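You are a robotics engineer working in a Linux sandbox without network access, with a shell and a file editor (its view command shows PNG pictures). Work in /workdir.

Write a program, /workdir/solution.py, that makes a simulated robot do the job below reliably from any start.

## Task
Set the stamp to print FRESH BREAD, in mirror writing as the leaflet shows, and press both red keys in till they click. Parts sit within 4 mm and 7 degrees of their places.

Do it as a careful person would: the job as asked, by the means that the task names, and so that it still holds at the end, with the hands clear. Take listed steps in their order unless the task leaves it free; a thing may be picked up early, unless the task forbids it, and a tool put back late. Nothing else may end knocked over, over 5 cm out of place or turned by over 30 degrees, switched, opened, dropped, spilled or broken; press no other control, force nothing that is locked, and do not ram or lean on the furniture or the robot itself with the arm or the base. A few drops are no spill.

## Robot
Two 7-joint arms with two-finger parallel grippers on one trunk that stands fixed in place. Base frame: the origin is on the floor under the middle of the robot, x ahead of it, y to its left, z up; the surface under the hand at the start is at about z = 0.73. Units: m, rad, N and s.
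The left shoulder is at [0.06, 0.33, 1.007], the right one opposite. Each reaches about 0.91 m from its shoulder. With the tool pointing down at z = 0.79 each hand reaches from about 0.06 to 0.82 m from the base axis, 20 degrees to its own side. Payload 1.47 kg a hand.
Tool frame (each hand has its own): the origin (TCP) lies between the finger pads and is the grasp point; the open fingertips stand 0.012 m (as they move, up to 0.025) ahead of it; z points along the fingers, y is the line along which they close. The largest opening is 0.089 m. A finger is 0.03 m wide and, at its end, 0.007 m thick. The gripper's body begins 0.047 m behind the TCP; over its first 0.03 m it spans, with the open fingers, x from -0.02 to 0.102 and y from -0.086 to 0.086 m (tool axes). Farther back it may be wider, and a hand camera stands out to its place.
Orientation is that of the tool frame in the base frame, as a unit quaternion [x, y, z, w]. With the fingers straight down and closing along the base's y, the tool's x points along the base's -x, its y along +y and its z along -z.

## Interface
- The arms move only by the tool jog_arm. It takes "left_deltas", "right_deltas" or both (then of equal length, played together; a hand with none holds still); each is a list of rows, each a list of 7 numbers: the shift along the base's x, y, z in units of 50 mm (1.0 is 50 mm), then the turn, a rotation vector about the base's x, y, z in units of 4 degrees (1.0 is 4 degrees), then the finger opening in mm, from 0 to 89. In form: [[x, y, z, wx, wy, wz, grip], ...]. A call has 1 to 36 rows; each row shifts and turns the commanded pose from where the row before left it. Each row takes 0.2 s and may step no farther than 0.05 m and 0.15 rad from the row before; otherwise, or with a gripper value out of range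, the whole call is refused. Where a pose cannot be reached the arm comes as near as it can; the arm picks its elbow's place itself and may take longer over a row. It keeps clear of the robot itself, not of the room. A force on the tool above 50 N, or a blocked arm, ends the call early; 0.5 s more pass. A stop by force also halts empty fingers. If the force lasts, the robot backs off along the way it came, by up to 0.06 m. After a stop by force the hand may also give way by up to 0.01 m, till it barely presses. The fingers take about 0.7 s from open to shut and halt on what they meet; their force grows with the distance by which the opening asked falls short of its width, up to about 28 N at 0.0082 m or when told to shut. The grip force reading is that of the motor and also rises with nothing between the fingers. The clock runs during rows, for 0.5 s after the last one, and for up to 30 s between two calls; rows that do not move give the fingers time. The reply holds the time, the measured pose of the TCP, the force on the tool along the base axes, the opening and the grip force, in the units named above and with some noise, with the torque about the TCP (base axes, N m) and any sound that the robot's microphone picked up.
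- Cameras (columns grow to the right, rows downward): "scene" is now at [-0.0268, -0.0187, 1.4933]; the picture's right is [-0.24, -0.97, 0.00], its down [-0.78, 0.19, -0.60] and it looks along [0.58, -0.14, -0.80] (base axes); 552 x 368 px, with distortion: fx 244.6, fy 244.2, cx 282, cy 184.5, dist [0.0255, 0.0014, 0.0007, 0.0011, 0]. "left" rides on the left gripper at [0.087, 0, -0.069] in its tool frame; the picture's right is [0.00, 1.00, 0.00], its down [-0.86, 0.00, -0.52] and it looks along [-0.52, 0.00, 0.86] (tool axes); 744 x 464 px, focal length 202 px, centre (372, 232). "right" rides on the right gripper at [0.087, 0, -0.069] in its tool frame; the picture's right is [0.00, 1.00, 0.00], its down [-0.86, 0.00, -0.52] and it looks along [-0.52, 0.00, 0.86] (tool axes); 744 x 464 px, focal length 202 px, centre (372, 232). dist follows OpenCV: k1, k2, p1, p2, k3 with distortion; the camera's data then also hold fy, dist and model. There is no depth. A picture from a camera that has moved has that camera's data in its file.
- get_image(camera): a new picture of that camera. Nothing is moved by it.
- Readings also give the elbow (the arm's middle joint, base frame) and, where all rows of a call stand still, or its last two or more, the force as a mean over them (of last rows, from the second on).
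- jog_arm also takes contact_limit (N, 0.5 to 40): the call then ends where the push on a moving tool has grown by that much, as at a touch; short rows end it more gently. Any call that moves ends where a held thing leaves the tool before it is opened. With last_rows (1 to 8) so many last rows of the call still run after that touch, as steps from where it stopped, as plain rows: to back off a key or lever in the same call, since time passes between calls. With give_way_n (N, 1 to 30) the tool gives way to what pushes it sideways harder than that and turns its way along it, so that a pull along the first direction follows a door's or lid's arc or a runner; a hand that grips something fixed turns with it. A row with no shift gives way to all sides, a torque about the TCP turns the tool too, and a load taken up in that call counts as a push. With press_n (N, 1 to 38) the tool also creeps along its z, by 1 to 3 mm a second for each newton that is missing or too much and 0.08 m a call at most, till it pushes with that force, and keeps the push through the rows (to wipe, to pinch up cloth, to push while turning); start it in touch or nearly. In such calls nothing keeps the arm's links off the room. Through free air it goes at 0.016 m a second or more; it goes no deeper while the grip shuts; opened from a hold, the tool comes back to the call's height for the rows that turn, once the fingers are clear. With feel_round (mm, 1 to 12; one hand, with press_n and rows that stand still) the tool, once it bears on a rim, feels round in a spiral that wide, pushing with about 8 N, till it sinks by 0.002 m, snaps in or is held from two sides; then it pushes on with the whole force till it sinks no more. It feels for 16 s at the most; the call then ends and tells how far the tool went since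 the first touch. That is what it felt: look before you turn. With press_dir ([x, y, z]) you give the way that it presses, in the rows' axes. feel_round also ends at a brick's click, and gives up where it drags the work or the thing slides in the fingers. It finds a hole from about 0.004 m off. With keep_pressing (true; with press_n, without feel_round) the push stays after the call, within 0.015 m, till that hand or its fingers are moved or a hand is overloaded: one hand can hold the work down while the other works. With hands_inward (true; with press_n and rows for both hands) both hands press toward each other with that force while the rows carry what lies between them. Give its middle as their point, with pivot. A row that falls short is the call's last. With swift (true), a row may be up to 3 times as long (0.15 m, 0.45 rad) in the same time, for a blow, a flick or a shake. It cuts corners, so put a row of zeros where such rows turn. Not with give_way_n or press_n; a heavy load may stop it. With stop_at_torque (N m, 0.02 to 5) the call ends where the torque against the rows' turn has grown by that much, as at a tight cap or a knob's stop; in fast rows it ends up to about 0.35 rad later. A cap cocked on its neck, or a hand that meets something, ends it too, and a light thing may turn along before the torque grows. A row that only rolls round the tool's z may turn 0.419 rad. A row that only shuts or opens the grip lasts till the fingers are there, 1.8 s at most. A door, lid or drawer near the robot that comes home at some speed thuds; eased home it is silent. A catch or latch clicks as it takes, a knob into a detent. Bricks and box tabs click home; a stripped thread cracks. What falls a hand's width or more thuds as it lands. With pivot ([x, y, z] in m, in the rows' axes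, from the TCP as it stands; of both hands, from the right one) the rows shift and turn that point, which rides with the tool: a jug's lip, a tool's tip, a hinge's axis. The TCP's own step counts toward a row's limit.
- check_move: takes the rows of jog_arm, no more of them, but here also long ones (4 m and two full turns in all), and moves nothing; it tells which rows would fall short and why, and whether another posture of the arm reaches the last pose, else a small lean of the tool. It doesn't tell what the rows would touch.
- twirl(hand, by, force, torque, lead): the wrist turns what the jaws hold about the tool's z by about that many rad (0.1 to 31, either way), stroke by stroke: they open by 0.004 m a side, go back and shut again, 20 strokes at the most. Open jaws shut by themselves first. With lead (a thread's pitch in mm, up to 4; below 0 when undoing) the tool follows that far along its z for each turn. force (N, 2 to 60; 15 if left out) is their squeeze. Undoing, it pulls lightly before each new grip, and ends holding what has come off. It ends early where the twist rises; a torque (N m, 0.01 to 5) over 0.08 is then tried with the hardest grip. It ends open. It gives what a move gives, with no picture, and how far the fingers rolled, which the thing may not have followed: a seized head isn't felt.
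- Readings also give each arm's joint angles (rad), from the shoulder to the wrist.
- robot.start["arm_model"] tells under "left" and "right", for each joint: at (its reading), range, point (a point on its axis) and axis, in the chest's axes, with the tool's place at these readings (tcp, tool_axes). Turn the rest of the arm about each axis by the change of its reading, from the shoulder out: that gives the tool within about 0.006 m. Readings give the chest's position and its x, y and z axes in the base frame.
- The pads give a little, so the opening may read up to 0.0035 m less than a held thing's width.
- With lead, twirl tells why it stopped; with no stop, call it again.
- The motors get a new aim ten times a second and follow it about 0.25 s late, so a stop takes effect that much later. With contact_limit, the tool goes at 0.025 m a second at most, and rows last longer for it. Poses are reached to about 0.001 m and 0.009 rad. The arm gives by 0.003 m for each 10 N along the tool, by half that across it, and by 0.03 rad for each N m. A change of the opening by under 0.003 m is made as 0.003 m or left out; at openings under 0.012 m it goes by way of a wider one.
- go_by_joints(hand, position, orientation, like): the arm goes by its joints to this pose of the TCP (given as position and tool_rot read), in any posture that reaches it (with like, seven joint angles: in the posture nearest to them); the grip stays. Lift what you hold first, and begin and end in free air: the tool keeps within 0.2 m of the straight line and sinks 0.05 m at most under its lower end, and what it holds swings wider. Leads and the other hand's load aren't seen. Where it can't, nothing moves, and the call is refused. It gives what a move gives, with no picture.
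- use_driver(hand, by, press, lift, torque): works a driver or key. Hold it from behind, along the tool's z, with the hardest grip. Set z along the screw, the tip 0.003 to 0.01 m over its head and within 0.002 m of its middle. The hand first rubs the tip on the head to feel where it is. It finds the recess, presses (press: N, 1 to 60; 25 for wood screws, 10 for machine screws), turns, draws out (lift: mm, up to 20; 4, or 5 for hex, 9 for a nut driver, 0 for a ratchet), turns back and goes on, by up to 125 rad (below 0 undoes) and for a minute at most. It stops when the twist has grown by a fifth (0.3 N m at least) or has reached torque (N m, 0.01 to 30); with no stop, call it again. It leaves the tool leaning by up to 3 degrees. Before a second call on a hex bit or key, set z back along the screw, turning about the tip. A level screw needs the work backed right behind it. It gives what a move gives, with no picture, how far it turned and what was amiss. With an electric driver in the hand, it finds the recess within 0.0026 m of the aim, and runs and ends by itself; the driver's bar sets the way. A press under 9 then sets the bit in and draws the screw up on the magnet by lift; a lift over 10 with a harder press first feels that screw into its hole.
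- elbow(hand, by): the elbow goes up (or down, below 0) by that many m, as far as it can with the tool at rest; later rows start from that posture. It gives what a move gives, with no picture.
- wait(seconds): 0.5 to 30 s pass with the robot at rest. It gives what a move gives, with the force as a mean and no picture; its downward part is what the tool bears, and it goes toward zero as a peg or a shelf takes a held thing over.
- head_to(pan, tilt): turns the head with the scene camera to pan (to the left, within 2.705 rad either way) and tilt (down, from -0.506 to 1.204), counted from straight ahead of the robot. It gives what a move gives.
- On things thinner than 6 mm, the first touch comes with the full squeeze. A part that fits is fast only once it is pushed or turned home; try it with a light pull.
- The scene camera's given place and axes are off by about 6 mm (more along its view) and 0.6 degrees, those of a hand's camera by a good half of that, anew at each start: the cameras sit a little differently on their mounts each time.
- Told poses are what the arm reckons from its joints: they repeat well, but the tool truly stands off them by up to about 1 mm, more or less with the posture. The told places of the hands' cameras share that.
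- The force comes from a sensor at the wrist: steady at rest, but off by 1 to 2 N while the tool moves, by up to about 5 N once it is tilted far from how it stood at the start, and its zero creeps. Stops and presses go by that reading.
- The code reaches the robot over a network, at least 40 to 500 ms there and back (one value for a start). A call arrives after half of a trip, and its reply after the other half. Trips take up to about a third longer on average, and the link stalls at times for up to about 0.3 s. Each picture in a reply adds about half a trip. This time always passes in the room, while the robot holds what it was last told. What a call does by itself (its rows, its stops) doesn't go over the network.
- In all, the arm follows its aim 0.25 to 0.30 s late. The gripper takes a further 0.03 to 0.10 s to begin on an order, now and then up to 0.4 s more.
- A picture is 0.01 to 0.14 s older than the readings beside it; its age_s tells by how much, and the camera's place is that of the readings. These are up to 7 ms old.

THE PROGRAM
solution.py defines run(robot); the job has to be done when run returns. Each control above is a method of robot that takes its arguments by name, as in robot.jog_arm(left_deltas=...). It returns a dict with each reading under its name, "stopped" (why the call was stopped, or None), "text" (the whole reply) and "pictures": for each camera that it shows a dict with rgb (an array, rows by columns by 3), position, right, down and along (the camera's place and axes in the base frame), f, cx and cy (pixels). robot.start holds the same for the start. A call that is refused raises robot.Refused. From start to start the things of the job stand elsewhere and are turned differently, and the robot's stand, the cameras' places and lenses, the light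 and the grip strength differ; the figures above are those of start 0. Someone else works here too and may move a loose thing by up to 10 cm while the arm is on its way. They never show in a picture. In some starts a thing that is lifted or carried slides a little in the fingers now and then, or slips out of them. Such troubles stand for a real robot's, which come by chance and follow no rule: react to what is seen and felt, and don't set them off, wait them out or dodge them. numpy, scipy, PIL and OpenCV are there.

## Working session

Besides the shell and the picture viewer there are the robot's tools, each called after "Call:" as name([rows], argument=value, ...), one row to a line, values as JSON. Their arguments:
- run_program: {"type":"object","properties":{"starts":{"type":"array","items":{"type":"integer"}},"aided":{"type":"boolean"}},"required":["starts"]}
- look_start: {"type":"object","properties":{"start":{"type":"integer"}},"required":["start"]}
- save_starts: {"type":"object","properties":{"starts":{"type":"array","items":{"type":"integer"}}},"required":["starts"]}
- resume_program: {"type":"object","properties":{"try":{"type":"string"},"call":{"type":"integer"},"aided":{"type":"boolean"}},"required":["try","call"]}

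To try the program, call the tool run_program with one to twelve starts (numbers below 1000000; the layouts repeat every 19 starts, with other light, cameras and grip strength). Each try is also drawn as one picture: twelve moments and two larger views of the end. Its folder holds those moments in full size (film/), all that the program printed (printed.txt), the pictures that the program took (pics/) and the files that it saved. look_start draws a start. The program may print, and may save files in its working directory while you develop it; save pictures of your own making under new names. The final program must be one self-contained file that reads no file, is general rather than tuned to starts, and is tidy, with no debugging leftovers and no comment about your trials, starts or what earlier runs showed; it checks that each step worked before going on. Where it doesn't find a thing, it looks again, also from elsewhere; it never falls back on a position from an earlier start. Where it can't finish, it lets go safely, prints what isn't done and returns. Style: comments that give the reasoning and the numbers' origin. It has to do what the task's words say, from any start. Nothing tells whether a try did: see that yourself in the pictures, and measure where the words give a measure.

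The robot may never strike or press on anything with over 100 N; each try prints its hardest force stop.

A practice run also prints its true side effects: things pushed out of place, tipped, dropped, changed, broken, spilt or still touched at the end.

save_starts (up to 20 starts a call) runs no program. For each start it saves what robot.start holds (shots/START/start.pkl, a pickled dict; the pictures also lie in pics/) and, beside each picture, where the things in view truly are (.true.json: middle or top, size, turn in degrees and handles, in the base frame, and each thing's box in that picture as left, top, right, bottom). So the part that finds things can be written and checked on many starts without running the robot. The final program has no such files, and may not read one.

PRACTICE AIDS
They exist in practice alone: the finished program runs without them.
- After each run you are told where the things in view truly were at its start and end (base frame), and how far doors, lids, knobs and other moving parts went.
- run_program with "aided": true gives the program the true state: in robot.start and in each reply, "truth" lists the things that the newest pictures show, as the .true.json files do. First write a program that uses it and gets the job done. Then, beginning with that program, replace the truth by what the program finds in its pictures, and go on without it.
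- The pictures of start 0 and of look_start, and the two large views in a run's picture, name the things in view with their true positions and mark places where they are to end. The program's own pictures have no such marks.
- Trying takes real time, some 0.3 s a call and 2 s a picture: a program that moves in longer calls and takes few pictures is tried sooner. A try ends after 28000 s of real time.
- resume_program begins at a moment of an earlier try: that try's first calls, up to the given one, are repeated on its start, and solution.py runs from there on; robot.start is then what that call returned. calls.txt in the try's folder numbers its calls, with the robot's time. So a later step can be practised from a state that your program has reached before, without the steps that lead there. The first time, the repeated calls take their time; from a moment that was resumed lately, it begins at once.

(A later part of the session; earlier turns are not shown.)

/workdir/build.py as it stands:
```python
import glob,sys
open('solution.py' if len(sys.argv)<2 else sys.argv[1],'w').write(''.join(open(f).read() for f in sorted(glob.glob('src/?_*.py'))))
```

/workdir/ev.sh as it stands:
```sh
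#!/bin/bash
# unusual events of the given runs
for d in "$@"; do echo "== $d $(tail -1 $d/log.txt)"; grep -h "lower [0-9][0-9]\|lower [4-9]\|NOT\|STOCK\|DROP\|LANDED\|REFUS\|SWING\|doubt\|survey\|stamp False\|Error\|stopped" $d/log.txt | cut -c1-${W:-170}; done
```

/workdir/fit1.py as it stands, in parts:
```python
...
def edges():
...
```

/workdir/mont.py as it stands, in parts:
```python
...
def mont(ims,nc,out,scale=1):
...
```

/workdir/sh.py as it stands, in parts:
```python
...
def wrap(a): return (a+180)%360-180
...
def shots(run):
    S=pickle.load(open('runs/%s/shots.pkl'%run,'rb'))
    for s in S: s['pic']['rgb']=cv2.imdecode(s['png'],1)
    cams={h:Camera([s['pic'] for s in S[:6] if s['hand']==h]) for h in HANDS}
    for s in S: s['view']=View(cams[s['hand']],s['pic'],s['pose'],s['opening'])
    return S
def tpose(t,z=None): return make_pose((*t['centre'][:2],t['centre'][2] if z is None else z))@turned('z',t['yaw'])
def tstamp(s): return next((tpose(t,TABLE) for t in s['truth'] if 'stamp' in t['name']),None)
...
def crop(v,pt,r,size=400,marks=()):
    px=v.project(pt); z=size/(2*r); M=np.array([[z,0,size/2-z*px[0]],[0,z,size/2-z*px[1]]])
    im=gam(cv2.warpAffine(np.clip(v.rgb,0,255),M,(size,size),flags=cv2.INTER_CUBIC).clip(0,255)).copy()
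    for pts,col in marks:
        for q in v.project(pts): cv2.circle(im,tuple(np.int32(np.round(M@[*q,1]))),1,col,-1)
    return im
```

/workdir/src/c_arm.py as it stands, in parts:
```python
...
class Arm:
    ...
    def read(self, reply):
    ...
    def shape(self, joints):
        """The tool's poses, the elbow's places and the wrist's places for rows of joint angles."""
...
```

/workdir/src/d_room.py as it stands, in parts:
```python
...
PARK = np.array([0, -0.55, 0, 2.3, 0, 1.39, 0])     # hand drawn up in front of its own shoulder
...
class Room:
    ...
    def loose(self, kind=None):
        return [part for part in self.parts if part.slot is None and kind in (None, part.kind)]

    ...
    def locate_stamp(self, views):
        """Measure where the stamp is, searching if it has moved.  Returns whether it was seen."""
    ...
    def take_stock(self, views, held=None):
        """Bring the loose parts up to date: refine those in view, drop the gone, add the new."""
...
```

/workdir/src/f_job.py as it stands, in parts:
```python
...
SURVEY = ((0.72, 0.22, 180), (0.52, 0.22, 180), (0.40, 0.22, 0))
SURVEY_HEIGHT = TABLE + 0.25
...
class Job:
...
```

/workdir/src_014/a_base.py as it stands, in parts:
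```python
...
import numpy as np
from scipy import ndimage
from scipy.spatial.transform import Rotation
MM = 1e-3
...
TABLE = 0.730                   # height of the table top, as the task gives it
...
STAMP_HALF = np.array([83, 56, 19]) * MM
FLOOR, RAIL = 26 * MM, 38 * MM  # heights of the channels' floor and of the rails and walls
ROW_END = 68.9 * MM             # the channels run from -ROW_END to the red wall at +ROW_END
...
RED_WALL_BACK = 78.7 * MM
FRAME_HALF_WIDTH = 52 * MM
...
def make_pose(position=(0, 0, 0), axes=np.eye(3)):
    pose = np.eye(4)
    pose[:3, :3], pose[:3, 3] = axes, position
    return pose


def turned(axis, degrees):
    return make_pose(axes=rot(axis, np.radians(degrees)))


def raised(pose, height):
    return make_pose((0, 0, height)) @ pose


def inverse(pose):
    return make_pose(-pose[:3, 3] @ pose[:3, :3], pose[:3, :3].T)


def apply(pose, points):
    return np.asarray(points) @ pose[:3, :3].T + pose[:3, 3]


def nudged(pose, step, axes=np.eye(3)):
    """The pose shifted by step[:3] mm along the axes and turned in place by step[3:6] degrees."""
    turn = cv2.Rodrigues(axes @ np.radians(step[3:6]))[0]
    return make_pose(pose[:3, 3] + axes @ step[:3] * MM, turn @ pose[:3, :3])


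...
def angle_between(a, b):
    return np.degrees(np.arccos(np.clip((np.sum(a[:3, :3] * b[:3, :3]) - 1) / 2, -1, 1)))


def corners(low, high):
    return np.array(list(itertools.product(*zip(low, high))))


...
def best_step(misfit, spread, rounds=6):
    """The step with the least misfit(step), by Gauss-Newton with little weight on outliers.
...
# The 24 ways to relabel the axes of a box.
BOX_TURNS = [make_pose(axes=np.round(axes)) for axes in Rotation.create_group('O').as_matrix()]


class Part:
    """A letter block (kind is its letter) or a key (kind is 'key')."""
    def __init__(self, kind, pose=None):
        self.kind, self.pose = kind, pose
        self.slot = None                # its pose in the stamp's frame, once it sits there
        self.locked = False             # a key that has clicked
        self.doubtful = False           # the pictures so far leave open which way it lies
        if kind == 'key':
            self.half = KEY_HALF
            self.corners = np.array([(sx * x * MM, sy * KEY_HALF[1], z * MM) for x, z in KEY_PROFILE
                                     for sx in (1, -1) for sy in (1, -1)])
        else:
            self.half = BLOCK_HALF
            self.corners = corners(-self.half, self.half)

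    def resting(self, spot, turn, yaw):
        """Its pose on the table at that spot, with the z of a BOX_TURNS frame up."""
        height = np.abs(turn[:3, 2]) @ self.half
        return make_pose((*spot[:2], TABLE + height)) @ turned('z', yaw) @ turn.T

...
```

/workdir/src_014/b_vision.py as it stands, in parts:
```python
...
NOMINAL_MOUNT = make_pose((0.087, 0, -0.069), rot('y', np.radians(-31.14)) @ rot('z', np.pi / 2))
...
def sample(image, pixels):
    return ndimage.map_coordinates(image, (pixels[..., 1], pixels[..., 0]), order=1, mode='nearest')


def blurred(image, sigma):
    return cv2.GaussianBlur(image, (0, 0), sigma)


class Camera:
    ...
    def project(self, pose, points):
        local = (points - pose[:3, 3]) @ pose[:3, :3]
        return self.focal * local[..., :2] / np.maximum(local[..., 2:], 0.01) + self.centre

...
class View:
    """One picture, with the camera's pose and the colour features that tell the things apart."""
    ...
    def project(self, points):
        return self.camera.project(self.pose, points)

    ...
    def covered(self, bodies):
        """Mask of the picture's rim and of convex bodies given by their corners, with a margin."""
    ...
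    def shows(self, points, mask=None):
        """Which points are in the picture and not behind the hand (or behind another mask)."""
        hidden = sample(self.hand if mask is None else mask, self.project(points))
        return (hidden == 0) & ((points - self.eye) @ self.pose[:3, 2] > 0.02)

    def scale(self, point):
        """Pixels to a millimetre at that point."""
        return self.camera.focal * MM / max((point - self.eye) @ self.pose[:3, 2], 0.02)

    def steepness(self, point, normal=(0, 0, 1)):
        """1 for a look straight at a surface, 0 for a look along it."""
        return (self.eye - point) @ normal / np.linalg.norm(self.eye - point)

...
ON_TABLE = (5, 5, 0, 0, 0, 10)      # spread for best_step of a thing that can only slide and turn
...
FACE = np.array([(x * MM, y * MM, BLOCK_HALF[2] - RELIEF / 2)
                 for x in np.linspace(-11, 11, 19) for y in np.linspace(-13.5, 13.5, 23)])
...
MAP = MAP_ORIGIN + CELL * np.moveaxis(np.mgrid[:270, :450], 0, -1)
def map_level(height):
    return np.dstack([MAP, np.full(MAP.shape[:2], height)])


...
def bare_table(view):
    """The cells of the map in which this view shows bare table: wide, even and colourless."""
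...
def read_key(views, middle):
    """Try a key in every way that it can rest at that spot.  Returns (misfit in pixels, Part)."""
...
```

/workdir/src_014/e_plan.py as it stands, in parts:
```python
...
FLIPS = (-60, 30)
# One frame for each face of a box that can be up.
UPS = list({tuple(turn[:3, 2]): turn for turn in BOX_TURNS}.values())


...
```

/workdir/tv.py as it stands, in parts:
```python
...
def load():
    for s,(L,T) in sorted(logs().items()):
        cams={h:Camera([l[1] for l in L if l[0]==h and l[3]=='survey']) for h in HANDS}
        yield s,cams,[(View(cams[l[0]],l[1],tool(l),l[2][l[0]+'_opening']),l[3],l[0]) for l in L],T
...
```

```bash
cd /workdir && W=200 ./ev.sh runs/016_*; grep -h "sits" runs/016_*/log.txt | grep -v None | awk '{print $4}' | sort -n | head -12 | tr '\n' ' '
```

```text
== runs/016_start10 [289 463] end cpu 9 real 181
[21 37] survey ABDEEFHNPRRSkk (591 106 730|-91 l-0) [np.True_, np.True_]
== runs/016_start11 [420 698] end cpu 12 real 257
[23 40] survey ABDEEFHPRRSkk? (599 -17 730|-71 l-0) [np.True_, np.True_]
[25 46]   STOCK gone [] new ['N(554 -252 743|179 l-0)']
[31 55]   STOCK gone ['key(421 36 738|-86 l-90)'] new ['key(422 37 738|90 l-90)']
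[117 200]    jog_arm stopped in row 4 (right hand): the held thing left the tool; the commanded pose is now the measured one []
[117 200]   DROPPED key (423 39 834|112 l-90) in stamp frame [-111.1 -148.3  104.2]
[120 202]   STOCK gone [] new ['key(440 -9 738|-100 l-90)']
[130 220]   LANDED {'centre': [0.439, -0.007, 0.738], 'yaw': 80.0, 'tilt': 90, 'foot_top_z': [0.73, 0.746]}
[135 228] doubt False 0
[160 276]    go_by_joints stopped (left hand): the held thing left the tool; the commanded pose is now the measured one ['heard: thud']
[160 276]   DROPPED key (484 -3 836|116 l-0) in stamp frame [ -50.8 -104.4  106.5]
[163 279]   STOCK gone [] new ['key(473 3 742|110 l-0)']
[172 294]   LANDED {'centre': [0.473, 0.002, 0.742], 'yaw': -70.0, 'tilt': 0, 'foot_top_z': [0.73, 0.754]}
[176 300] doubt False 1
[185 314]   STOCK gone ['key(473 3 742|111 l-0)'] new ['key(423 46 742|113 l-0)']
[185 314]   NOT PICKED 88.9
[189 320] doubt False 2
[196 333]    go_by_joints stopped (left hand): the held thing left the tool; the commanded pose is now the measured one ['heard: thud']
[196 333]   DROPPED key (504 -1 846|154 l-0) in stamp frame [-46.6 -84.7 116. ]
[199 336]   STOCK gone [] new ['key(464 17 738|176 l-90)']
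[208 350]   LANDED {'centre': [0.467, 0.016, 0.738], 'yaw': -5.0, 'tilt': 90, 'foot_top_z': [0.73, 0.746]}
[212 355] doubt False 180
[330 552]   NOT PICKED 88.9
[369 618]    jog_arm stopped in row 4 (right hand): the held thing left the tool; the commanded pose is now the measured one []
[369 618]   DROPPED key (499 -178 829|119 l0) in stamp frame [ 119.6 -148.3   98.7]
[372 621]   STOCK gone [] new ['key(498 -175 742|-59 l-0)']
[381 636]   LANDED {'centre': [0.499, -0.179, 0.742], 'yaw': 120.0, 'tilt': 0, 'foot_top_z': [0.73, 0.754]}
[385 642] doubt False 178
[388 647]   STOCK gone ['key(501 -179 744|119 l-0)'] new ['key(500 -181 742|121 l-0)']
[388 647]   NOT PICKED 88.5
== runs/016_start12 [325 578] end cpu 10 real 209
[22 40] survey ABDEEFHNPRRSkk (482 -20 730|153 l-0) [np.True_, np.True_]
[256 450]   STOCK gone ['key(756 45 738|154 l-90)'] new ['key(667 37 738|162 l-90)']
[256 450]   NOT PICKED 88.9
[261 462] doubt False 2
== runs/016_start13 [313 494] end cpu 10 real 194
[22 37] survey ABDEEFHNPRRSkk (543 -63 730|90 l-0) [np.True_, np.True_]
== runs/016_start14 [155 257] end cpu 7 real 94
[23 38] survey ABDEEFHNPRRSk?k?k? (577 -47 730|-105 l-0) [np.True_, np.True_]
[26 43]   STOCK gone ['key(828 -165 744|-131 l-0)'] new []
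[148 240] doubt False 4
[153 253] doubt False 1
== runs/016_start15 [259 408] end cpu 10 real 158
[22 36] survey ABDEEFHNPRRSkk? (685 -118 730|157 l-0) [np.True_, np.True_]
[31 53]   STOCK gone ['H(539 -202 743|14 l-0)'] new ['H(609 -220 743|16 l-0)']
[31 53]   NOT PICKED 88.3
[113 180] doubt False 178
[181 291]    jog_arm stopped in row 4 (right hand): the held thing left the tool; the commanded pose is now the measured one []
[181 291]   DROPPED D (439 -158 825|14 l-0) in stamp frame [211.3 134.4  94.9]
[194 307]   LANDED {'centre': [0.467, -0.147, 0.742], 'yaw': 156.0, 'tilt': 90, 'foot_top_z': [0.73, 0.754]}
[217 338] survey ABENPRk (685 -119 730|157 l-0) [np.True_, np.True_]
[238 371] survey ABENPRk (685 -118 730|157 l-0) [np.True_, np.True_]
[258 403] survey ABENPRk (686 -118 730|157 l-0) [np.True_, np.True_]
== runs/016_start16 [310 535] end cpu 9 real 204
[23 39] survey ABDEFHNPRRSkk (527 4 730|22 l-0) [np.True_, np.True_]
[66 118]   STOCK gone ['E(456 -274 743|154 l-0)'] new ['E(406 -247 743|149 l-0)']
[66 118]   NOT PICKED 88.4
[103 178]   STOCK gone [] new ['E(473 328 743|-90 l-0)']
== runs/016_start17 [346 548] end cpu 11 real 209
[22 36] survey ABDEEFHNPRRSkk? (578 122 730|-91 l-0) [np.True_, np.True_]
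[50 85]   STOCK gone ['S(435 190 743|69 l-0)'] new ['S(404 128 743|65 l-0)']
[50 85]   NOT PICKED 88.4
[117 190] doubt False 2
[186 298]    go_by_joints stopped (left hand): the held thing left the tool; the commanded pose is now the measured one ['heard: thud']
[186 298]   DROPPED A (696 309 852|-180 l-0) in stamp frame [-189.1  114.9  122.3]
[189 301]   STOCK gone [] new ['A(695 314 743|-180 l-0)']
[198 315]   LANDED {'centre': [0.695, 0.314, 0.744], 'yaw': -180.0, 'tilt': 0, 'foot_top_z': [0.73, 0.757]}
[220 350]    jog_arm stopped in row 4 (right hand): the held thing left the tool; the commanded pose is now the measured one []
[220 350]   DROPPED E (539 -199 825|-109 l-0) in stamp frame [322.5 -32.   94.9]
[224 354]   STOCK gone [] new ['E(540 -199 743|-109 l-0)']
[234 369]   LANDED {'centre': [0.54, -0.198, 0.744], 'yaw': -109.0, 'tilt': 0, 'foot_top_z': [0.73, 0.757]}
== runs/016_start18 [306 490] end cpu 11 real 191
[22 37] survey ABDEEFHNPRRSkk? (553 -28 730|-8 l-0) [np.True_, np.True_]
[25 45]   STOCK gone [] new ['key(908 -219 742|-138 l-0)']
[130 214] doubt False 1
[192 319]   lower 4.0 [ 0.  -0.2] F [-2.6 -1.2  7.2]
[208 344]   lower 8.4 [ 0.3 -0.1] F [-0.4  0.1  0. ]
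[211 347]   lower 7.9 [-0.2 -0.7] F [-1.5 -1.4  0.6]
[214 350]   lower 7.5 [1.  0.7] F [-0.2  0.7  0.3]
[216 352]   NOT INSERTED
[220 357]   lower 7.4 [0.2 0.3] F [-0.5 -0.3  0.6]
[223 360]   lower 7.3 [-0.  -0.8] F [-0.7 -1.   0.5]
[226 363]   lower 7.3 [0.9 0.2] F [-0.8  0.7  0.7]
[228 365]   NOT INSERTED
[229 367]    go_by_joints stopped (right hand): the held thing left the tool; the commanded pose is now the measured one []
[229 367]   DROPPED E (542 -78 831|-55 l-0) in stamp frame [ -2.3 -50.6 100.9]
[241 385]   LANDED {'centre': [0.514, -0.117, 0.745], 'yaw': -19.0, 'tilt': 90, 'foot_top_z': [0.73, 0.76]}
[264 417]   STOCK gone ['key(908 -219 742|-138 l-0)'] new []
[264 417] survey BNPRk (549 -31 730|-8 l-0) [np.True_, np.True_]
[285 453]   STOCK gone [] new ['key(916 -195 744|-65 l-0)']
[285 453] survey BNPRkk? (550 -31 730|-7 l-0) [np.True_, np.True_]
[305 486]   STOCK gone ['key(916 -195 744|-65 l-0)'] new []
[305 486] survey BNPRk (550 -31 730|-7 l-0) [np.True_, np.True_]
0.94 0.95 0.95 0.95 0.96 0.96 0.96 0.96 0.96 0.96 0.96 0.96 
```

```bash
cd /workdir && sed -n '/^\[17[0-9] /,/^\[241 /p' runs/016_start18/log.txt | cut -c1-170; grep -h "sits" runs/016_*/log.txt | grep -v None | sed 's/[][]/ /g' | awk '{printf "%s %s %s\n",$5,$6,$7}' | python3 -c "
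import sys,numpy as np
A=np.loadtxt(sys.stdin); print(len(A),A.mean(0),A.std(0),A.min(0),A.max(0))"
```

```text
[171 281]   picked 29.9
[173 283]   grasp UNSEEN true-est [0.3 0.6 0.9] yaw -1 tilt 1 (497 -47 855|172 l-0)
[173 283]   stamp True [ 0.2  0.1 -0.1]
[175 287]   lower 0.3 [-0.1  0.2] F [-0.5  0.3 -0.6]
[180 292]   stamp True [-0.6  0.2 -0. ]
[180 292]   sits 0.96 [ 0.7 -0.1 -0.7] true-est [ 0.4 -0.6  0.5] yaw 1 tilt 0
[180 292]   inserted
[180 292] pick A right (416 -270 743|46 l-0) (420 -266 769|-134 l0)
[185 305]   lower -0.4 [-0.1  0.1] F [-0.3  0.2 -0.1]
[187 308]   picked 29.9
[190 315]   grasp UNSEEN true-est [ 0.6  0.3 -2.2] yaw 0 tilt 3 (521 -49 855|172 l0)
[190 315]   stamp True [ 0.6 -0.2 -0. ]
[192 319]   lower 4.0 [ 0.  -0.2] F [-2.6 -1.2  7.2]
[198 325]   stamp True [-0.8  0.4 -0. ]
[198 325]   sits 0.99 [4.4 0.1 0.4] true-est [ 4.6 -0.3  0.5] yaw -0 tilt 0
[198 325]   inserted
[198 325] pick E right (556 -335 743|-150 l-0) (551 -338 769|30 l0)
[202 334]   lower 0.1 [ 0.2 -0.1] F [-0.5  0.  -0.2]
[204 336]   picked 29.9
[206 339]   grasp UNSEEN true-est [-0.7 -0.3 -7.7] yaw 1 tilt 4 (545 -52 855|173 l-0)
[206 339]   stamp True [ 1.  -0.4  0.2]
[208 344]    jog_arm touch []
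[208 344]   lower 8.4 [ 0.3 -0.1] F [-0.4  0.1  0. ]
[211 347]    jog_arm touch []
[211 347]   lower 7.9 [-0.2 -0.7] F [-1.5 -1.4  0.6]
[214 350]    jog_arm touch []
[214 350]   lower 7.5 [1.  0.7] F [-0.2  0.7  0.3]
[216 352]   NOT INSERTED
[218 353]   grasp UNSEEN true-est [-0.6  0.1 -7.1] yaw -0 tilt 1 (546 -53 855|173 l-0)
[218 353]   stamp True [-0.1 -1.3  0.1]
[220 357]    jog_arm touch []
[220 357]   lower 7.4 [0.2 0.3] F [-0.5 -0.3  0.6]
[223 360]    jog_arm touch []
[223 360]   lower 7.3 [-0.  -0.8] F [-0.7 -1.   0.5]
[226 363]    jog_arm touch []
[226 363]   lower 7.3 [0.9 0.2] F [-0.8  0.7  0.7]
[228 365]   NOT INSERTED
[229 367]    go_by_joints stopped (right hand): the held thing left the tool; the commanded pose is now the measured one []
[229 367]   DROPPED E (542 -78 831|-55 l-0) in stamp frame [ -2.3 -50.6 100.9]
[241 385]   LANDED {'centre': [0.514, -0.117, 0.745], 'yaw': -19.0, 'tilt': 90, 'foot_top_z': [0.73, 0.76]}
77 [ 0.63246753 -0.07142857  0.2038961 ] [0.76148207 0.29447604 0.52084885] [-0.9 -0.7 -1.2] [4.4 0.8 1.9]
```

```bash
cd /workdir && tail -12 runs/016_start14/log.txt | cut -c1-200; cat > t11.py <<'E'
from sh import *
S=shots('016_start14')
class R: start=pickle.load(open(glob.glob('shots/*/start.pkl')[0],'rb'))
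job=Job(R); room=job.room
V=[s['view'] for s in S[:6]]
for v in V: room.bare|=bare_table(v)
room.locate_stamp(V); room.take_stock(V)
for a in job.arms: a.joints=PARK.copy()
print([(p.kind,p.pose[:3,3]*1e3,p.doubtful) for p in room.loose('key')])
h=np.clip((room.heights-TABLE)/0.3,0,1)*255
im=np.dstack([h,room.bare*120,room.explained*160]).astype('uint8')[::-1,::-1]
mont([im],1,'v/a.png',2)
E
python3 t11.py
```

```text
[126 203] pick F left (501 120 743|89 l-0) (501 126 769|-91 l0)
[130 211]   lower 0.1 [-0.  -0.1] F [ 0.3  0.3 -0.2]
[132 214]   picked 30.4
[135 219]   grasp UNSEEN true-est [ 0.4  0.5 -0.2] yaw -0 tilt 1 (592 -97 855|76 l0)
[135 219]   stamp True [ 0.4  0.1 -0.1]
[137 224]   lower 1.3 [ 0.1 -0.5] F [ 0.2 -0.3  1.5]
[142 228]   stamp True [ 0.7 -0.3  0.1]
[142 228]   sits 0.97 [-0.3  0.2  0.3] true-est [-0.4  0.8  0.5] yaw -0 tilt 0
[142 228]   inserted
[148 240] doubt False 4
[153 253] doubt False 1
[155 257] end cpu 7 real 94
[('key', array([ 353.7, -142. ,  738. ]), np.True_), ('key', array([618. , 211.5, 738. ]), True), ('key', array([ 827.7, -165. ,  744.5]), np.True_)]
```

View /workdir/v/a.png

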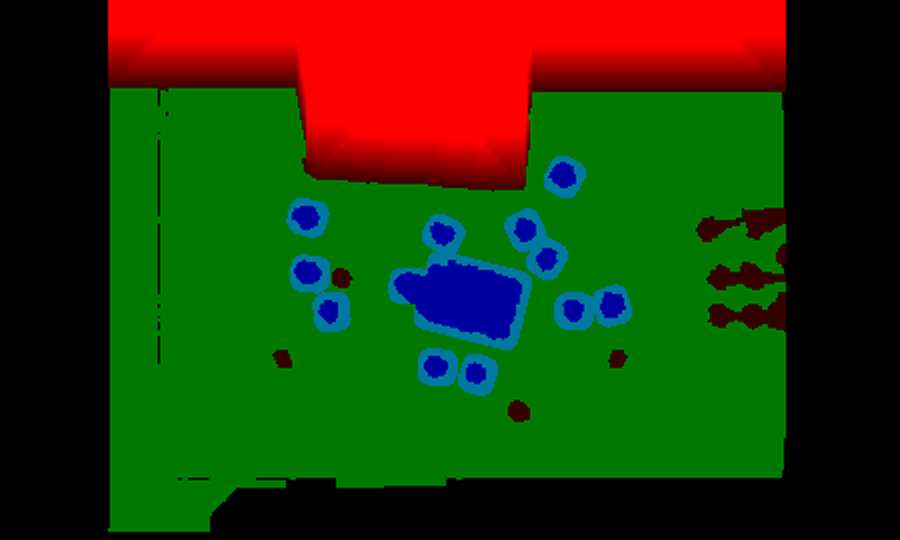

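```bash
cd /workdir && cat > t12.py <<'E'
from sh import *
S=shots('016_start14')
cam=S[0]['view'].camera; pic=S[0]['pic']
def cover(SUR):
    ok=np.zeros(MAP.shape[:2],bool); best=np.zeros(MAP.shape[:2])
    for side in (1,-1):
        for x,y,yw in SUR:
            pose=make_pose((x,y*side,SURVEY_HEIGHT))@turned('z',yw*(1 if yw in(0,180) else side)+90)@turned('x',180)@inverse(NOMINAL_MOUNT)
            v=View(cam,pic,pose,0.089); c=map_level(TABLE+.02)
            sh=ndimage.binary_erosion(v.shows(c),np.ones((9,9)))
            d=v.eye-c; st=d[...,2]/np.linalg.norm(d,axis=-1)
            best=np.maximum(best,sh*st)
    return best
ims=[]
for SUR in (SURVEY,((0.72,0.22,180),(0.50,0.22,180),(0.42,0.22,0)),((0.72,0.22,180),(0.54,0.28,180),(0.40,0.16,0)),((0.72,0.22,180),(0.52,0.16,180),(0.44,0.3,0))):
    b=cover(SUR); reg=(MAP[...,0]>.31)&(MAP[...,0]<.88)&(abs(MAP[...,1])<.55)
    print(SUR,(b[reg]<.5).mean(),(b[reg]<.6).mean(),b[reg].mean())
    ims.append(cv2.applyColorMap((np.clip((b-.4)/.6,0,1)*255*(0.6+0.4*reg)).astype('uint8'),cv2.COLORMAP_JET)[::-1,::-1,::-1])
mont(ims,2,'v/a.png',1)
E
python3 t12.py
```

```text
((0.72, 0.22, 180), (0.52, 0.22, 180), (0.4, 0.22, 0)) 0.017516005121638926 0.08491677336747759 0.7938319558987692
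((0.72, 0.22, 180), (0.5, 0.22, 180), (0.42, 0.22, 0)) 0.006811779769526249 0.06724711907810499 0.8023913135842872
((0.72, 0.22, 180), (0.54, 0.28, 180), (0.4, 0.16, 0)) 0.003994878361075544 0.05897567221510883 0.8102640753732233
((0.72, 0.22, 180), (0.52, 0.16, 180), (0.44, 0.3, 0)) 0.0 0.05208706786171575 0.8167501679655507
```

View /workdir/v/a.png

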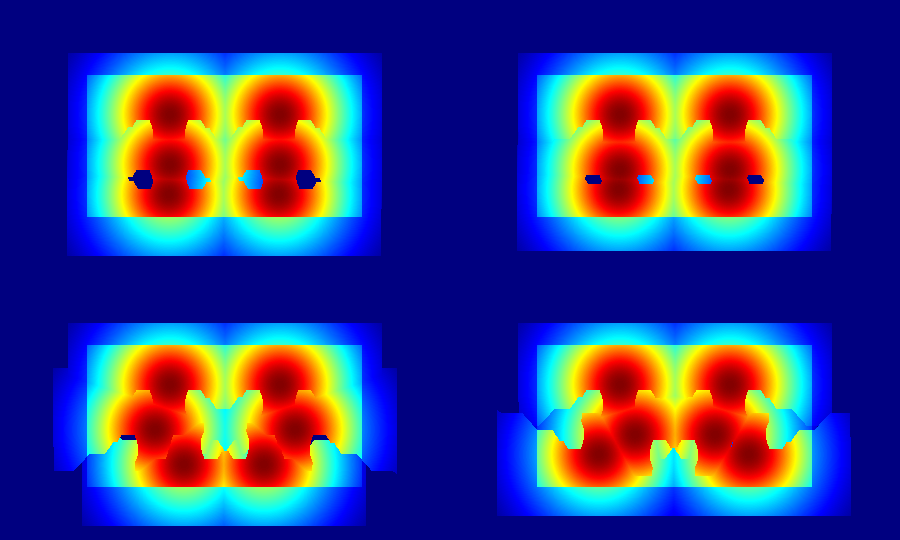

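```bash
cd /workdir && cat > t13.py <<'E'
from sh import *
ims=[]
for run,n0,n1,pt in (('016_start15',182,194,(0.467,-0.147,0.742)),('016_start18',230,241,(0.514,-0.117,0.745))):
    S=[s for s in shots(run) if n0<=s['n']<=n1]; pt=np.array(pt); print(run,[(s['n'],s['hand'],round(s['view'].steepness(pt),2),round(s['view'].scale(pt),2)) for s in S])
    row=[crop(s['view'],pt,60*s['view'].scale(pt),200) for s in S]; ims+=row+[row[0]*0]*(5-len(row))
    row=[]
    for s in S:
        v=s['view']; rgb=v.rgb; v.rgb=np.dstack([(v.woodiness>0)*255,np.clip(v.woodiness*2000+128,0,255),(v.blueness>.06)*255]).astype('float32'); row.append(crop(v,pt,60*v.scale(pt),200)); v.rgb=rgb
    ims+=row+[row[0]*0]*(5-len(row))
mont(ims,5,'v/a.png')
E
python3 t13.py
```

```text
016_start15 [(185, 'right', np.float64(0.94), np.float64(1.07)), (187, 'right', np.float64(0.89), np.float64(0.85)), (189, 'right', np.float64(0.85), np.float64(0.82)), (191, 'right', np.float64(0.79), np.float64(0.75)), (194, 'right', np.float64(0.82), np.float64(0.78))]
016_start18 [(232, 'right', np.float64(0.86), np.float64(0.99)), (234, 'right', np.float64(0.78), np.float64(0.75)), (236, 'right', np.float64(0.77), np.float64(0.74)), (238, 'right', np.float64(0.88), np.float64(0.86)), (241, 'right', np.float64(0.9), np.float64(0.88))]
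```

View /workdir/v/a.png

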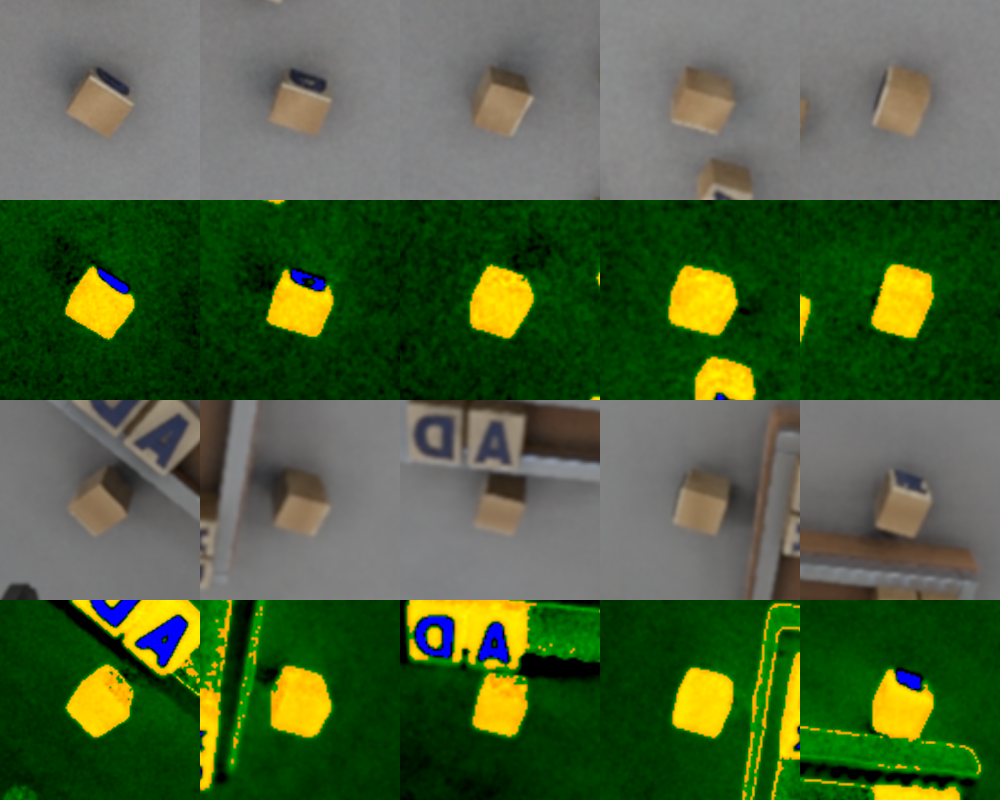

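```bash
cd /workdir && cat > sil.py <<'E'
from scipy import optimize
RED_WALL = corners((ROW_END, -FRAME_HALF_WIDTH, FLOOR), (RED_WALL_BACK, FRAME_HALF_WIDTH, RAIL))


class Patches:
    """What some views show of a part's colour, for fitting its silhouette to."""

    def __init__(self, views, is_key, stamp, others):
        alike = [apply(part.pose, part.corners) for part in others if (part.kind == 'key') == is_key]
        unlike = [apply(part.pose, part.corners) for part in others if (part.kind == 'key') != is_key]
        if stamp is not None:
            alike += [apply(stamp, RED_WALL)] * is_key
            unlike.append(apply(raised(stamp, STAMP_HALF[2]), corners(-STAMP_HALF, STAMP_HALF)))
        self.views, self.votes, self.sums = views, [], []
        for view in views:
            if is_key:
                vote = np.clip((view.redness - 0.14) / 0.04, -1, 1)
            else:
                # Closing joins ink and wood; opening drops the false seams along the stamp's edges.
                vote = np.clip(np.maximum(view.woodiness - 0.008, view.blueness - 0.05) / 0.01, -1, 1)
                vote = ndimage.grey_opening(ndimage.grey_closing(vote, 3), 3)
            # A known thing may hide the part, and one of the same colour tells nothing at all.
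            vote = np.where(view.covered(unlike), np.maximum(vote, -0.3), vote)
            vote[(view.hand | view.covered(alike)) > 0] = 0
            self.votes.append(vote)
            # With sums along the rows, a walk round a silhouette adds up all the votes inside it.
            self.sums.append(np.stack([np.cumsum(layer, 1) - layer / 2 for layer in (vote, vote.clip(0))]))

    def inside(self, points, layer=0):
        total = 0
        for view, sums in zip(self.views, self.sums):
            hull = cv2.convexHull(view.project(points).astype(np.float32))[:, 0]
            run = np.roll(hull, -1, 0) - hull
            rim = hull[:, None] + run[:, None] * np.linspace(0.05, 0.95, 10)[:, None]
            total += sample(sums[layer], rim).mean(1) @ run[:, 1]
        return total

    def area(self, points):
        return sum(cv2.contourArea(cv2.convexHull(view.project(points).astype(np.float32))) for view in self.views)

    def fit(self, part, spread=ON_TABLE):
        spread = np.asarray(spread, float)
        free = np.eye(6)[spread > 0] * spread
        size = self.area(apply(part.pose, part.corners))
        def cost(step):
            return -self.inside(apply(nudged(part.pose, step @ free), part.corners)) / size
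        found = optimize.minimize(cost, np.zeros(len(free)), method='BFGS', options=dict(eps=0.01, gtol=0.003, maxiter=25))
        pose = nudged(part.pose, found.x @ free)
        net = self.inside(apply(pose, part.corners))
        near = self.inside(apply(pose, part.corners + 6 * MM * np.sign(part.corners)), 1)
        size = self.area(apply(pose, part.corners))
        return net / size, (near - net) / size, pose
E
cat > t14.py <<'E'
from sh import *
exec(open('sil.py').read())
def rk(views,middle,st,others):
    views=[v for v in views if v.shows(middle[None])[0] and v.steepness(middle)>.4]
    P=Patches(views,True,st,others); key=Part('key'); fits=[]
    for turn in (turned('y',90),np.eye(4),turned('y',180),turned('x',90)):
        for yw in range(0,180 if abs(turn[2,2])>.5 else 360,45):
            key.pose=key.resting(middle,turn,yw); fits.append(P.fit(key,(5,5,0,0,0,15)))
    b=max(fits,key=lambda f:f[0]); rival=min(f[1] for f in fits if f[2][:3,2]@b[2][:3,2]<.7)
    return b,rival,len(views)
import os
out=[]
for run in sorted(os.path.basename(d) for d in glob.glob('runs/01[46]_*')):
    S=shots(run); V=[s['view'] for s in S[:6]]
    T={}
    for s in S[:6]:
        for t in s['truth']:
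            if 'key' in t['name']: T[tuple(np.round(t['centre'],2))]=t
    st=next(tstamp(s) for s in S[:6] if tstamp(s) is not None)
    for t in T.values():
        c=np.array(t['centre']); m=c+(0.002,-0.002,0.001)
        t0=time.time(); mo,ko=read_key(V,m); t1=time.time(); (net,mis,pose),rival,n=rk(V,m,st,[]); t2=time.time()
        f=lambda p:'%5.1f %5.1f %4.0f up%.0f'%(*(p[:2,3]-c[:2])*1e3,wrap(np.degrees(np.arctan2(p[1,1],p[0,1]))-90-t['yaw']),p[2,0])
        print(run[4:],n,'old %.2f %s %d'%(mo,f(ko.pose),ko.doubtful),'| new %.2f %.3f r%.3f %s'%(net,mis,rival,f(pose)),'agree',angle_between(pose,ko.pose)<20 or angle_between(pose@turned('z',180),ko.pose)<20,'%.1f %.1f'%(t1-t0,t2-t1))
E
python3 t14.py
```

```text
start4 1 old 0.31  -0.5  -0.3   -3 up1 1 | new 0.93 0.242 r0.061  -3.6  -1.3  -37 up0 agree False 0.0 0.6
start4 4 old 0.47  -0.8  -0.2   -0 up1 0 | new 0.68 0.047 r0.093  -1.1  -0.3   -0 up1 agree True 0.1 1.3
start5 4 old 1.28  -0.1  -1.5    4 up1 1 | new 0.80 0.234 r0.259  -0.2  -1.8    6 up1 agree True 0.1 1.5
start5 4 old 1.26   0.2  -2.9   -3 up1 0 | new 0.85 0.220 r0.250  -0.4  -2.6   -2 up1 agree True 0.1 1.2
start6 4 old 1.29   0.0  -0.3   -0 up1 1 | new 0.78 0.211 r0.114   2.5  -0.3  175 up0 agree False 0.1 1.2
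start6 3 old 0.82  -0.4   0.3    1 up1 0 | new 0.85 0.084 r0.145  -0.5   0.6    0 up1 agree True 0.1 1.0
start7 4 old 0.48  -0.0   1.1    0 up1 0 | new 0.89 0.057 r0.126  -0.1   1.0    0 up1 agree True 0.1 0.8
start7 4 old 0.48   0.6   0.1   -0 up1 0 | new 0.87 0.061 r0.106   0.4  -0.1    1 up1 agree True 0.1 1.3
start8 4 old 0.79   0.9  -0.9    1 up1 0 | new 0.84 0.096 r0.162   1.0  -0.8   -1 up1 agree True 0.1 1.3
start8 4 old 0.63   0.3  -0.1   -0 up1 0 | new 0.87 0.075 r0.151  -0.1  -0.1    2 up1 agree True 0.1 0.9
start9 4 old 0.87  -1.2   0.5  179 up1 1 | new 0.70 0.086 r0.083   1.1  -0.1    5 up1 agree False 0.1 1.3
start9 4 old 0.98  -2.0   1.5  180 up1 1 | new 0.80 0.121 r0.112   0.5   0.7   -4 up1 agree False 0.1 0.7
start10 4 old 0.53  -1.2  -0.8    2 up1 0 | new 0.84 0.075 r0.118  -1.3  -0.9    1 up1 agree True 0.1 0.8
start10 3 old 0.44   0.2  -0.0    1 up1 0 | new 0.83 0.063 r0.101   0.1  -0.3   -3 up1 agree True 0.1 1.2
start11 4 old 0.85  -0.4  -0.7    0 up1 0 | new 0.74 0.108 r0.113   0.1  -0.5    3 up1 agree True 0.1 1.4
start11 4 old 0.62  -0.9  -3.9 -178 up1 1 | new 0.83 0.033 r0.056  -1.2  -3.7  179 up1 agree True 0.1 1.2
start12 4 old 0.65   0.0  -0.1   -0 up1 0 | new 0.84 0.082 r0.144  -0.2  -0.2    0 up1 agree True 0.1 0.9
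start12 4 old 0.59  -0.4  -0.3    3 up1 0 | new 0.86 0.073 r0.099  -0.6  -0.3   -1 up1 agree True 0.1 1.3
start13 4 old 0.43  -0.7   0.2   -2 up1 0 | new 0.88 0.057 r0.104  -0.8  -0.2    1 up1 agree True 0.1 1.3
start13 4 old 0.64  -0.5  -0.0    1 up1 0 | new 0.84 0.077 r0.109  -0.6  -0.0    2 up1 agree True 0.1 1.2
start14 4 old 0.86  -0.3  -0.0    0 up1 1 | new 0.75 0.104 r0.125  -0.3   0.1    2 up1 agree True 0.1 1.3
start14 3 old 0.53  -0.9   0.7   -1 up1 1 | new 0.65 0.061 r0.119  -1.3   0.9    2 up1 agree True 0.1 1.2
start15 1 old 0.32  -1.3  -0.6  180 up1 1 | new 0.80 0.111 r0.028  -0.6   0.2  157 up0 agree False 0.0 0.7
start15 4 old 0.63  -0.5  -0.7    1 up1 0 | new 0.86 0.071 r0.143  -0.5  -0.6   -0 up1 agree True 0.1 1.4
start16 4 old 0.70  -1.2  -0.0   -0 up1 0 | new 0.87 0.082 r0.177  -1.1   0.1    0 up1 agree True 0.1 1.2
start16 2 old 0.33  -1.1  -0.1    0 up1 0 | new 0.89 0.046 r0.061  -1.0  -0.2   -1 up1 agree True 0.0 0.6
start17 2 old 0.43  -0.3   0.3    3 up1 0 | new 0.89 0.026 r0.032  -0.6   0.2    4 up1 agree True 0.0 1.0
start17 2 old 0.32  -1.0   0.3   -2 up1 1 | new 0.93 0.280 r0.048  -0.6   0.2  166 up0 agree False 0.0 0.9
start18 6 old 0.93  -0.3  -0.2    3 up1 0 | new 0.81 0.097 r0.169  -0.0   0.2    1 up1 agree True 0.1 1.9
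start18 3 old 0.74  -0.5  -0.3    1 up1 1 | new 0.89 0.062 r0.082  -0.7  -0.0   -9 up1 agree True 0.1 1.1
```

```bash
cd /workdir && cat >> src/b_vision.py <<'E'


# ---------------------------------------------------------------------------------------------
# Finding a part that has tumbled
# ---------------------------------------------------------------------------------------------
STAMP_BODY = corners(STAMP_HALF * (-1, -1, 0), STAMP_HALF * (1, 1, 2))
RED_WALL = corners((ROW_END, -FRAME_HALF_WIDTH, FLOOR), (RED_WALL_BACK, FRAME_HALF_WIDTH, RAIL))


class Votes:
    """How each pixel of some views votes on whether it shows a missing part."""

    def __init__(self, views, kind, stamp, others):
        self.views, self.kind = views, kind
        # The bodies of the known things, by whether they are red.
        known = {True: [apply(stamp, RED_WALL)], False: []}
        for part in others:
            known[part.kind == 'key'].append(apply(part.pose, part.corners))
        self.body, self.ink = [], []
        for view in views:
            if kind == 'key':
                vote = np.clip((view.redness - 0.14) / 0.04, -1, 1)
            else:
                # Closing joins ink and wood; opening drops the false seams at the stamp's edges.
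                vote = np.clip(np.maximum(view.woodiness - 0.008, view.blueness - 0.05) / 0.01, -1, 1)
                vote = ndimage.grey_opening(ndimage.grey_closing(vote, 3), 3)
            # A known thing may hide the part, and one of the same colour tells nothing at all.
            screened = view.covered(known[kind != 'key'] + [apply(stamp, STAMP_BODY)])
            telling = (view.hand | view.covered(known[kind == 'key'])) == 0
            self.body.append(telling * np.where(screened, np.maximum(vote, -0.3), vote))
            # Ink covers nearly half of a letter's face, so such a face adds up to more than zero.
            self.ink.append(telling * np.where(view.blueness > 0.05, 2, -0.4))
        # With running sums along the rows, a walk round an outline adds up all the votes inside.
        self.body_sums, self.ink_sums = ([np.cumsum(vote, 1) - vote / 2 for vote in votes]
                                         for votes in (self.body, self.ink))

    def peak(self, cells):
        """The point above these cells of the map that has the most votes round it."""
        points = np.concatenate([np.column_stack([cells, np.full(len(cells), TABLE + height)])
                                 for height in np.arange(10, 71, 6) * MM])
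        total = sum(view.shows(points) * sample(blurred(vote, 6), view.project(points))
                    for view, vote in zip(self.views, self.body))
        return points[total.argmax()]

    def tally(self, part, pose):
        """The votes for a pose, in square millimetres for each view."""
        total = 0
        for view, body, ink in zip(self.views, self.body_sums, self.ink_sums):
            pixels = view.project(apply(pose, part.corners)).astype(np.float32)
            votes = enclosed(body, pixels)
            if part.kind != 'key' and view.steepness(apply(pose, FACE[0]), pose[:3, 2]) > 0:
                votes += enclosed(ink, pixels[part.corners[:, 2] > 0])
            total += votes / view.scale(pose[:3, 3]) ** 2
        return total / len(self.views)

    def fit(self, part, pose, spread):
        """The nearby pose with the most votes: (votes, pose).  The spread is as for best_step."""
        strides = np.diag(spread)[np.nonzero(spread)]
        best = optimize.minimize(lambda step: -self.tally(part, nudged(pose, step @ strides)) / 300,
                                 np.zeros(len(strides)), options={'eps': 0.01, 'gtol': 0.01})
        return -300 * best.fun, nudged(pose, best.x @ strides)


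def enclosed(sums, pixels):
    """The sum of the votes inside the pixels' convex hull, from the votes' running sums."""
    hull = cv2.convexHull(pixels)[:, 0]
    sides = np.roll(hull, -1, 0) - hull
    rim = hull[:, None] + sides[:, None] * np.linspace(0.05, 0.95, 10)[:, None]
    return sample(sums, rim).mean(1) @ sides[:, 1]


def read_stray(votes, middle):
    """Try a part with each face up near that point.  Returns (votes, Part)."""
    part = Part(votes.kind)
    fits = [votes.fit(part, make_pose(middle) @ turned('z', yaw) @ up.T, (5, 5, 5, 0, 0, 15))
            for up in UPS for yaw in range(0, 360, 60)]
    score, part.pose = max(fits, key=lambda fit: fit[0])
    lift = part.pose[2, 3] - np.abs(part.pose[2, :3]) @ part.half - TABLE
    if lift < 6 * MM:
        score, part.pose = votes.fit(part, raised(part.pose, -lift), ON_TABLE)
    part.rough = True
    return score, part
E
python3 - <<'E'
def sub(f,a,b,n=1):
    s=open(f).read(); assert s.count(a)>=1,(f,a); open(f,'w').write(s.replace(a,b) if n==0 else s.replace(a,b,n))
sub('/workdir/src/a_base.py','from scipy import ndimage','from scipy import ndimage, optimize')
sub('/workdir/src/e_plan.py',"""# One frame for each face of a box that can be up.
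UPS = list({tuple(turn[:3, 2]): turn for turn in BOX_TURNS}.values())
""","")
sub('/workdir/src/a_base.py',"""Rotation.create_group('O').as_matrix()]
""","""Rotation.create_group('O').as_matrix()]
# One of them for each face that can be up.
UPS = list({tuple(turn[:3, 2]): turn for turn in BOX_TURNS}.values())
""")
sub('/workdir/src/a_base.py',"""        if kind == 'key':
            self.half""","""        self.rough = False              # it has tumbled, and only its silhouette has been fitted
        if kind == 'key':
            self.half""")
E
cat > t15.py <<'E'
from sh import *
import os
ims=[]
for d in sorted(glob.glob('runs/01[46]_*')):
    L=open(d+'/log.txt').read()
    D=re.findall(r'\[(\d+) \d+\]   DROPPED (\S+) \((\S+) (\S+) ',L); E=re.findall(r'\[(\d+) \d+\]   LANDED (.*)',L)
    if not D: continue
    SS=shots(os.path.basename(d))
    for (n0,kind,x,y),(n1,t) in zip(D,E):
        t=eval(t); S=[s for s in SS if int(n0)<=s['n']<=int(n1)]; V=[s['view'] for s in S]
        st=[tstamp(s) for s in SS if s['n']<=int(n1) and tstamp(s) is not None][-1]
        oth={}
        for s in S:
            for u in s['truth']:
                if ('letter' in u['name'] or 'key' in u['name']) and np.linalg.norm(np.array(u['centre'])-t['centre'])>.005:
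                    p=Part('key' if 'key' in u['name'] else u['name'][7].upper(),tpose(u)@turned('y',u.get('tilt',0))); oth[tuple(np.round(u['centre'],3))]=p
        t0=time.time(); vo=Votes(V,kind,st,list(oth.values()))
        cells=MAP[(np.linalg.norm(MAP-(int(x)/1e3,int(y)/1e3),axis=2)<.2)&(MAP[...,0]<.8)]
        m=vo.peak(cells); sc,p=read_stray(vo,m)
        print(d[5:],kind,len(V),'peak',(m-t['centre'])*1e3,'%.0f'%sc,(p.pose[:3,3]-t['centre'])*1e3,'up',p.pose[2,:3],'yaw %.0f'%wrap(np.degrees(np.arctan2(p.pose[1,1],p.pose[0,1]))-90-t['yaw']),'%.0f'%wrap(yaw(p.pose)-t['yaw']),t['tilt'],'%.1fs'%(time.time()-t0),end=' ')
        # with the true part masked: what does a phantom score?
        vo=Votes(V,kind,st,list(oth.values())+[p]); m=vo.peak(cells); print('phantom %.0f'%read_stray(vo,m)[0])
E
python3 t15.py
```

```text
014_start4 key 5 peak [0. 1. 2.] 775 [ 0.1 -0.2  0. ] up [-1.  0.  0.] yaw 171 171 90 3.7s phantom -42
014_start8 D 5 peak [-1. -2. -4.] 1117 [-0.1 -0.7 -0.5] up [0. 0. 1.] yaw 1 1 0 5.1s phantom 10
014_start8 B 4 peak [ 1.  2. -4.] 1104 [ 0.7 -0.4 -0.5] up [0. 0. 1.] yaw -1 -1 0 4.5s phantom -444
016_start11 key 5 peak [ 1. -1.  2.] 699 [ 0.7 -0.7  0. ] up [-1.  0.  0.] yaw 1 -80 90 2.6s phantom -29
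016_start11 key 5 peak [-1. -2.  4.] 546 [0.4 0.3 0. ] up [0. 0. 1.] yaw 179 179 0 3.2s phantom -22
016_start11 key 5 peak [-3.  0.  2.] 719 [-0.8 -0.   0. ] up [-1.  0.  0.] yaw -179 5 90 3.7s phantom 73
016_start11 key 5 peak [ 1. -1.  4.] 543 [0.5 0.3 0. ] up [0. 0. 1.] yaw -2 -2 0 2.8s phantom 9
016_start15 D 5 peak [-3. -1.  4.] 1070 [-0.8  0.   0. ] up [-1.  0.  0.] yaw -175 -156 90 4.3s phantom 60
016_start17 A 5 peak [ 1. -2. -4.] 905 [-0.3 -0.5 -0.5] up [0. 0. 1.] yaw 1 1 0 5.2s phantom 10
016_start17 E 5 peak [   8. -142.    2.] 1027 [   6.7 -145.6   -2. ] up [-1.  0.  0.] yaw 22 109 0 5.4s phantom 1036
016_start18 E 5 peak [2. 1. 7.] 936 [0.3 1.5 0. ] up [ 0. -1.  0.] yaw -71 -178 90 5.0s phantom 9
```

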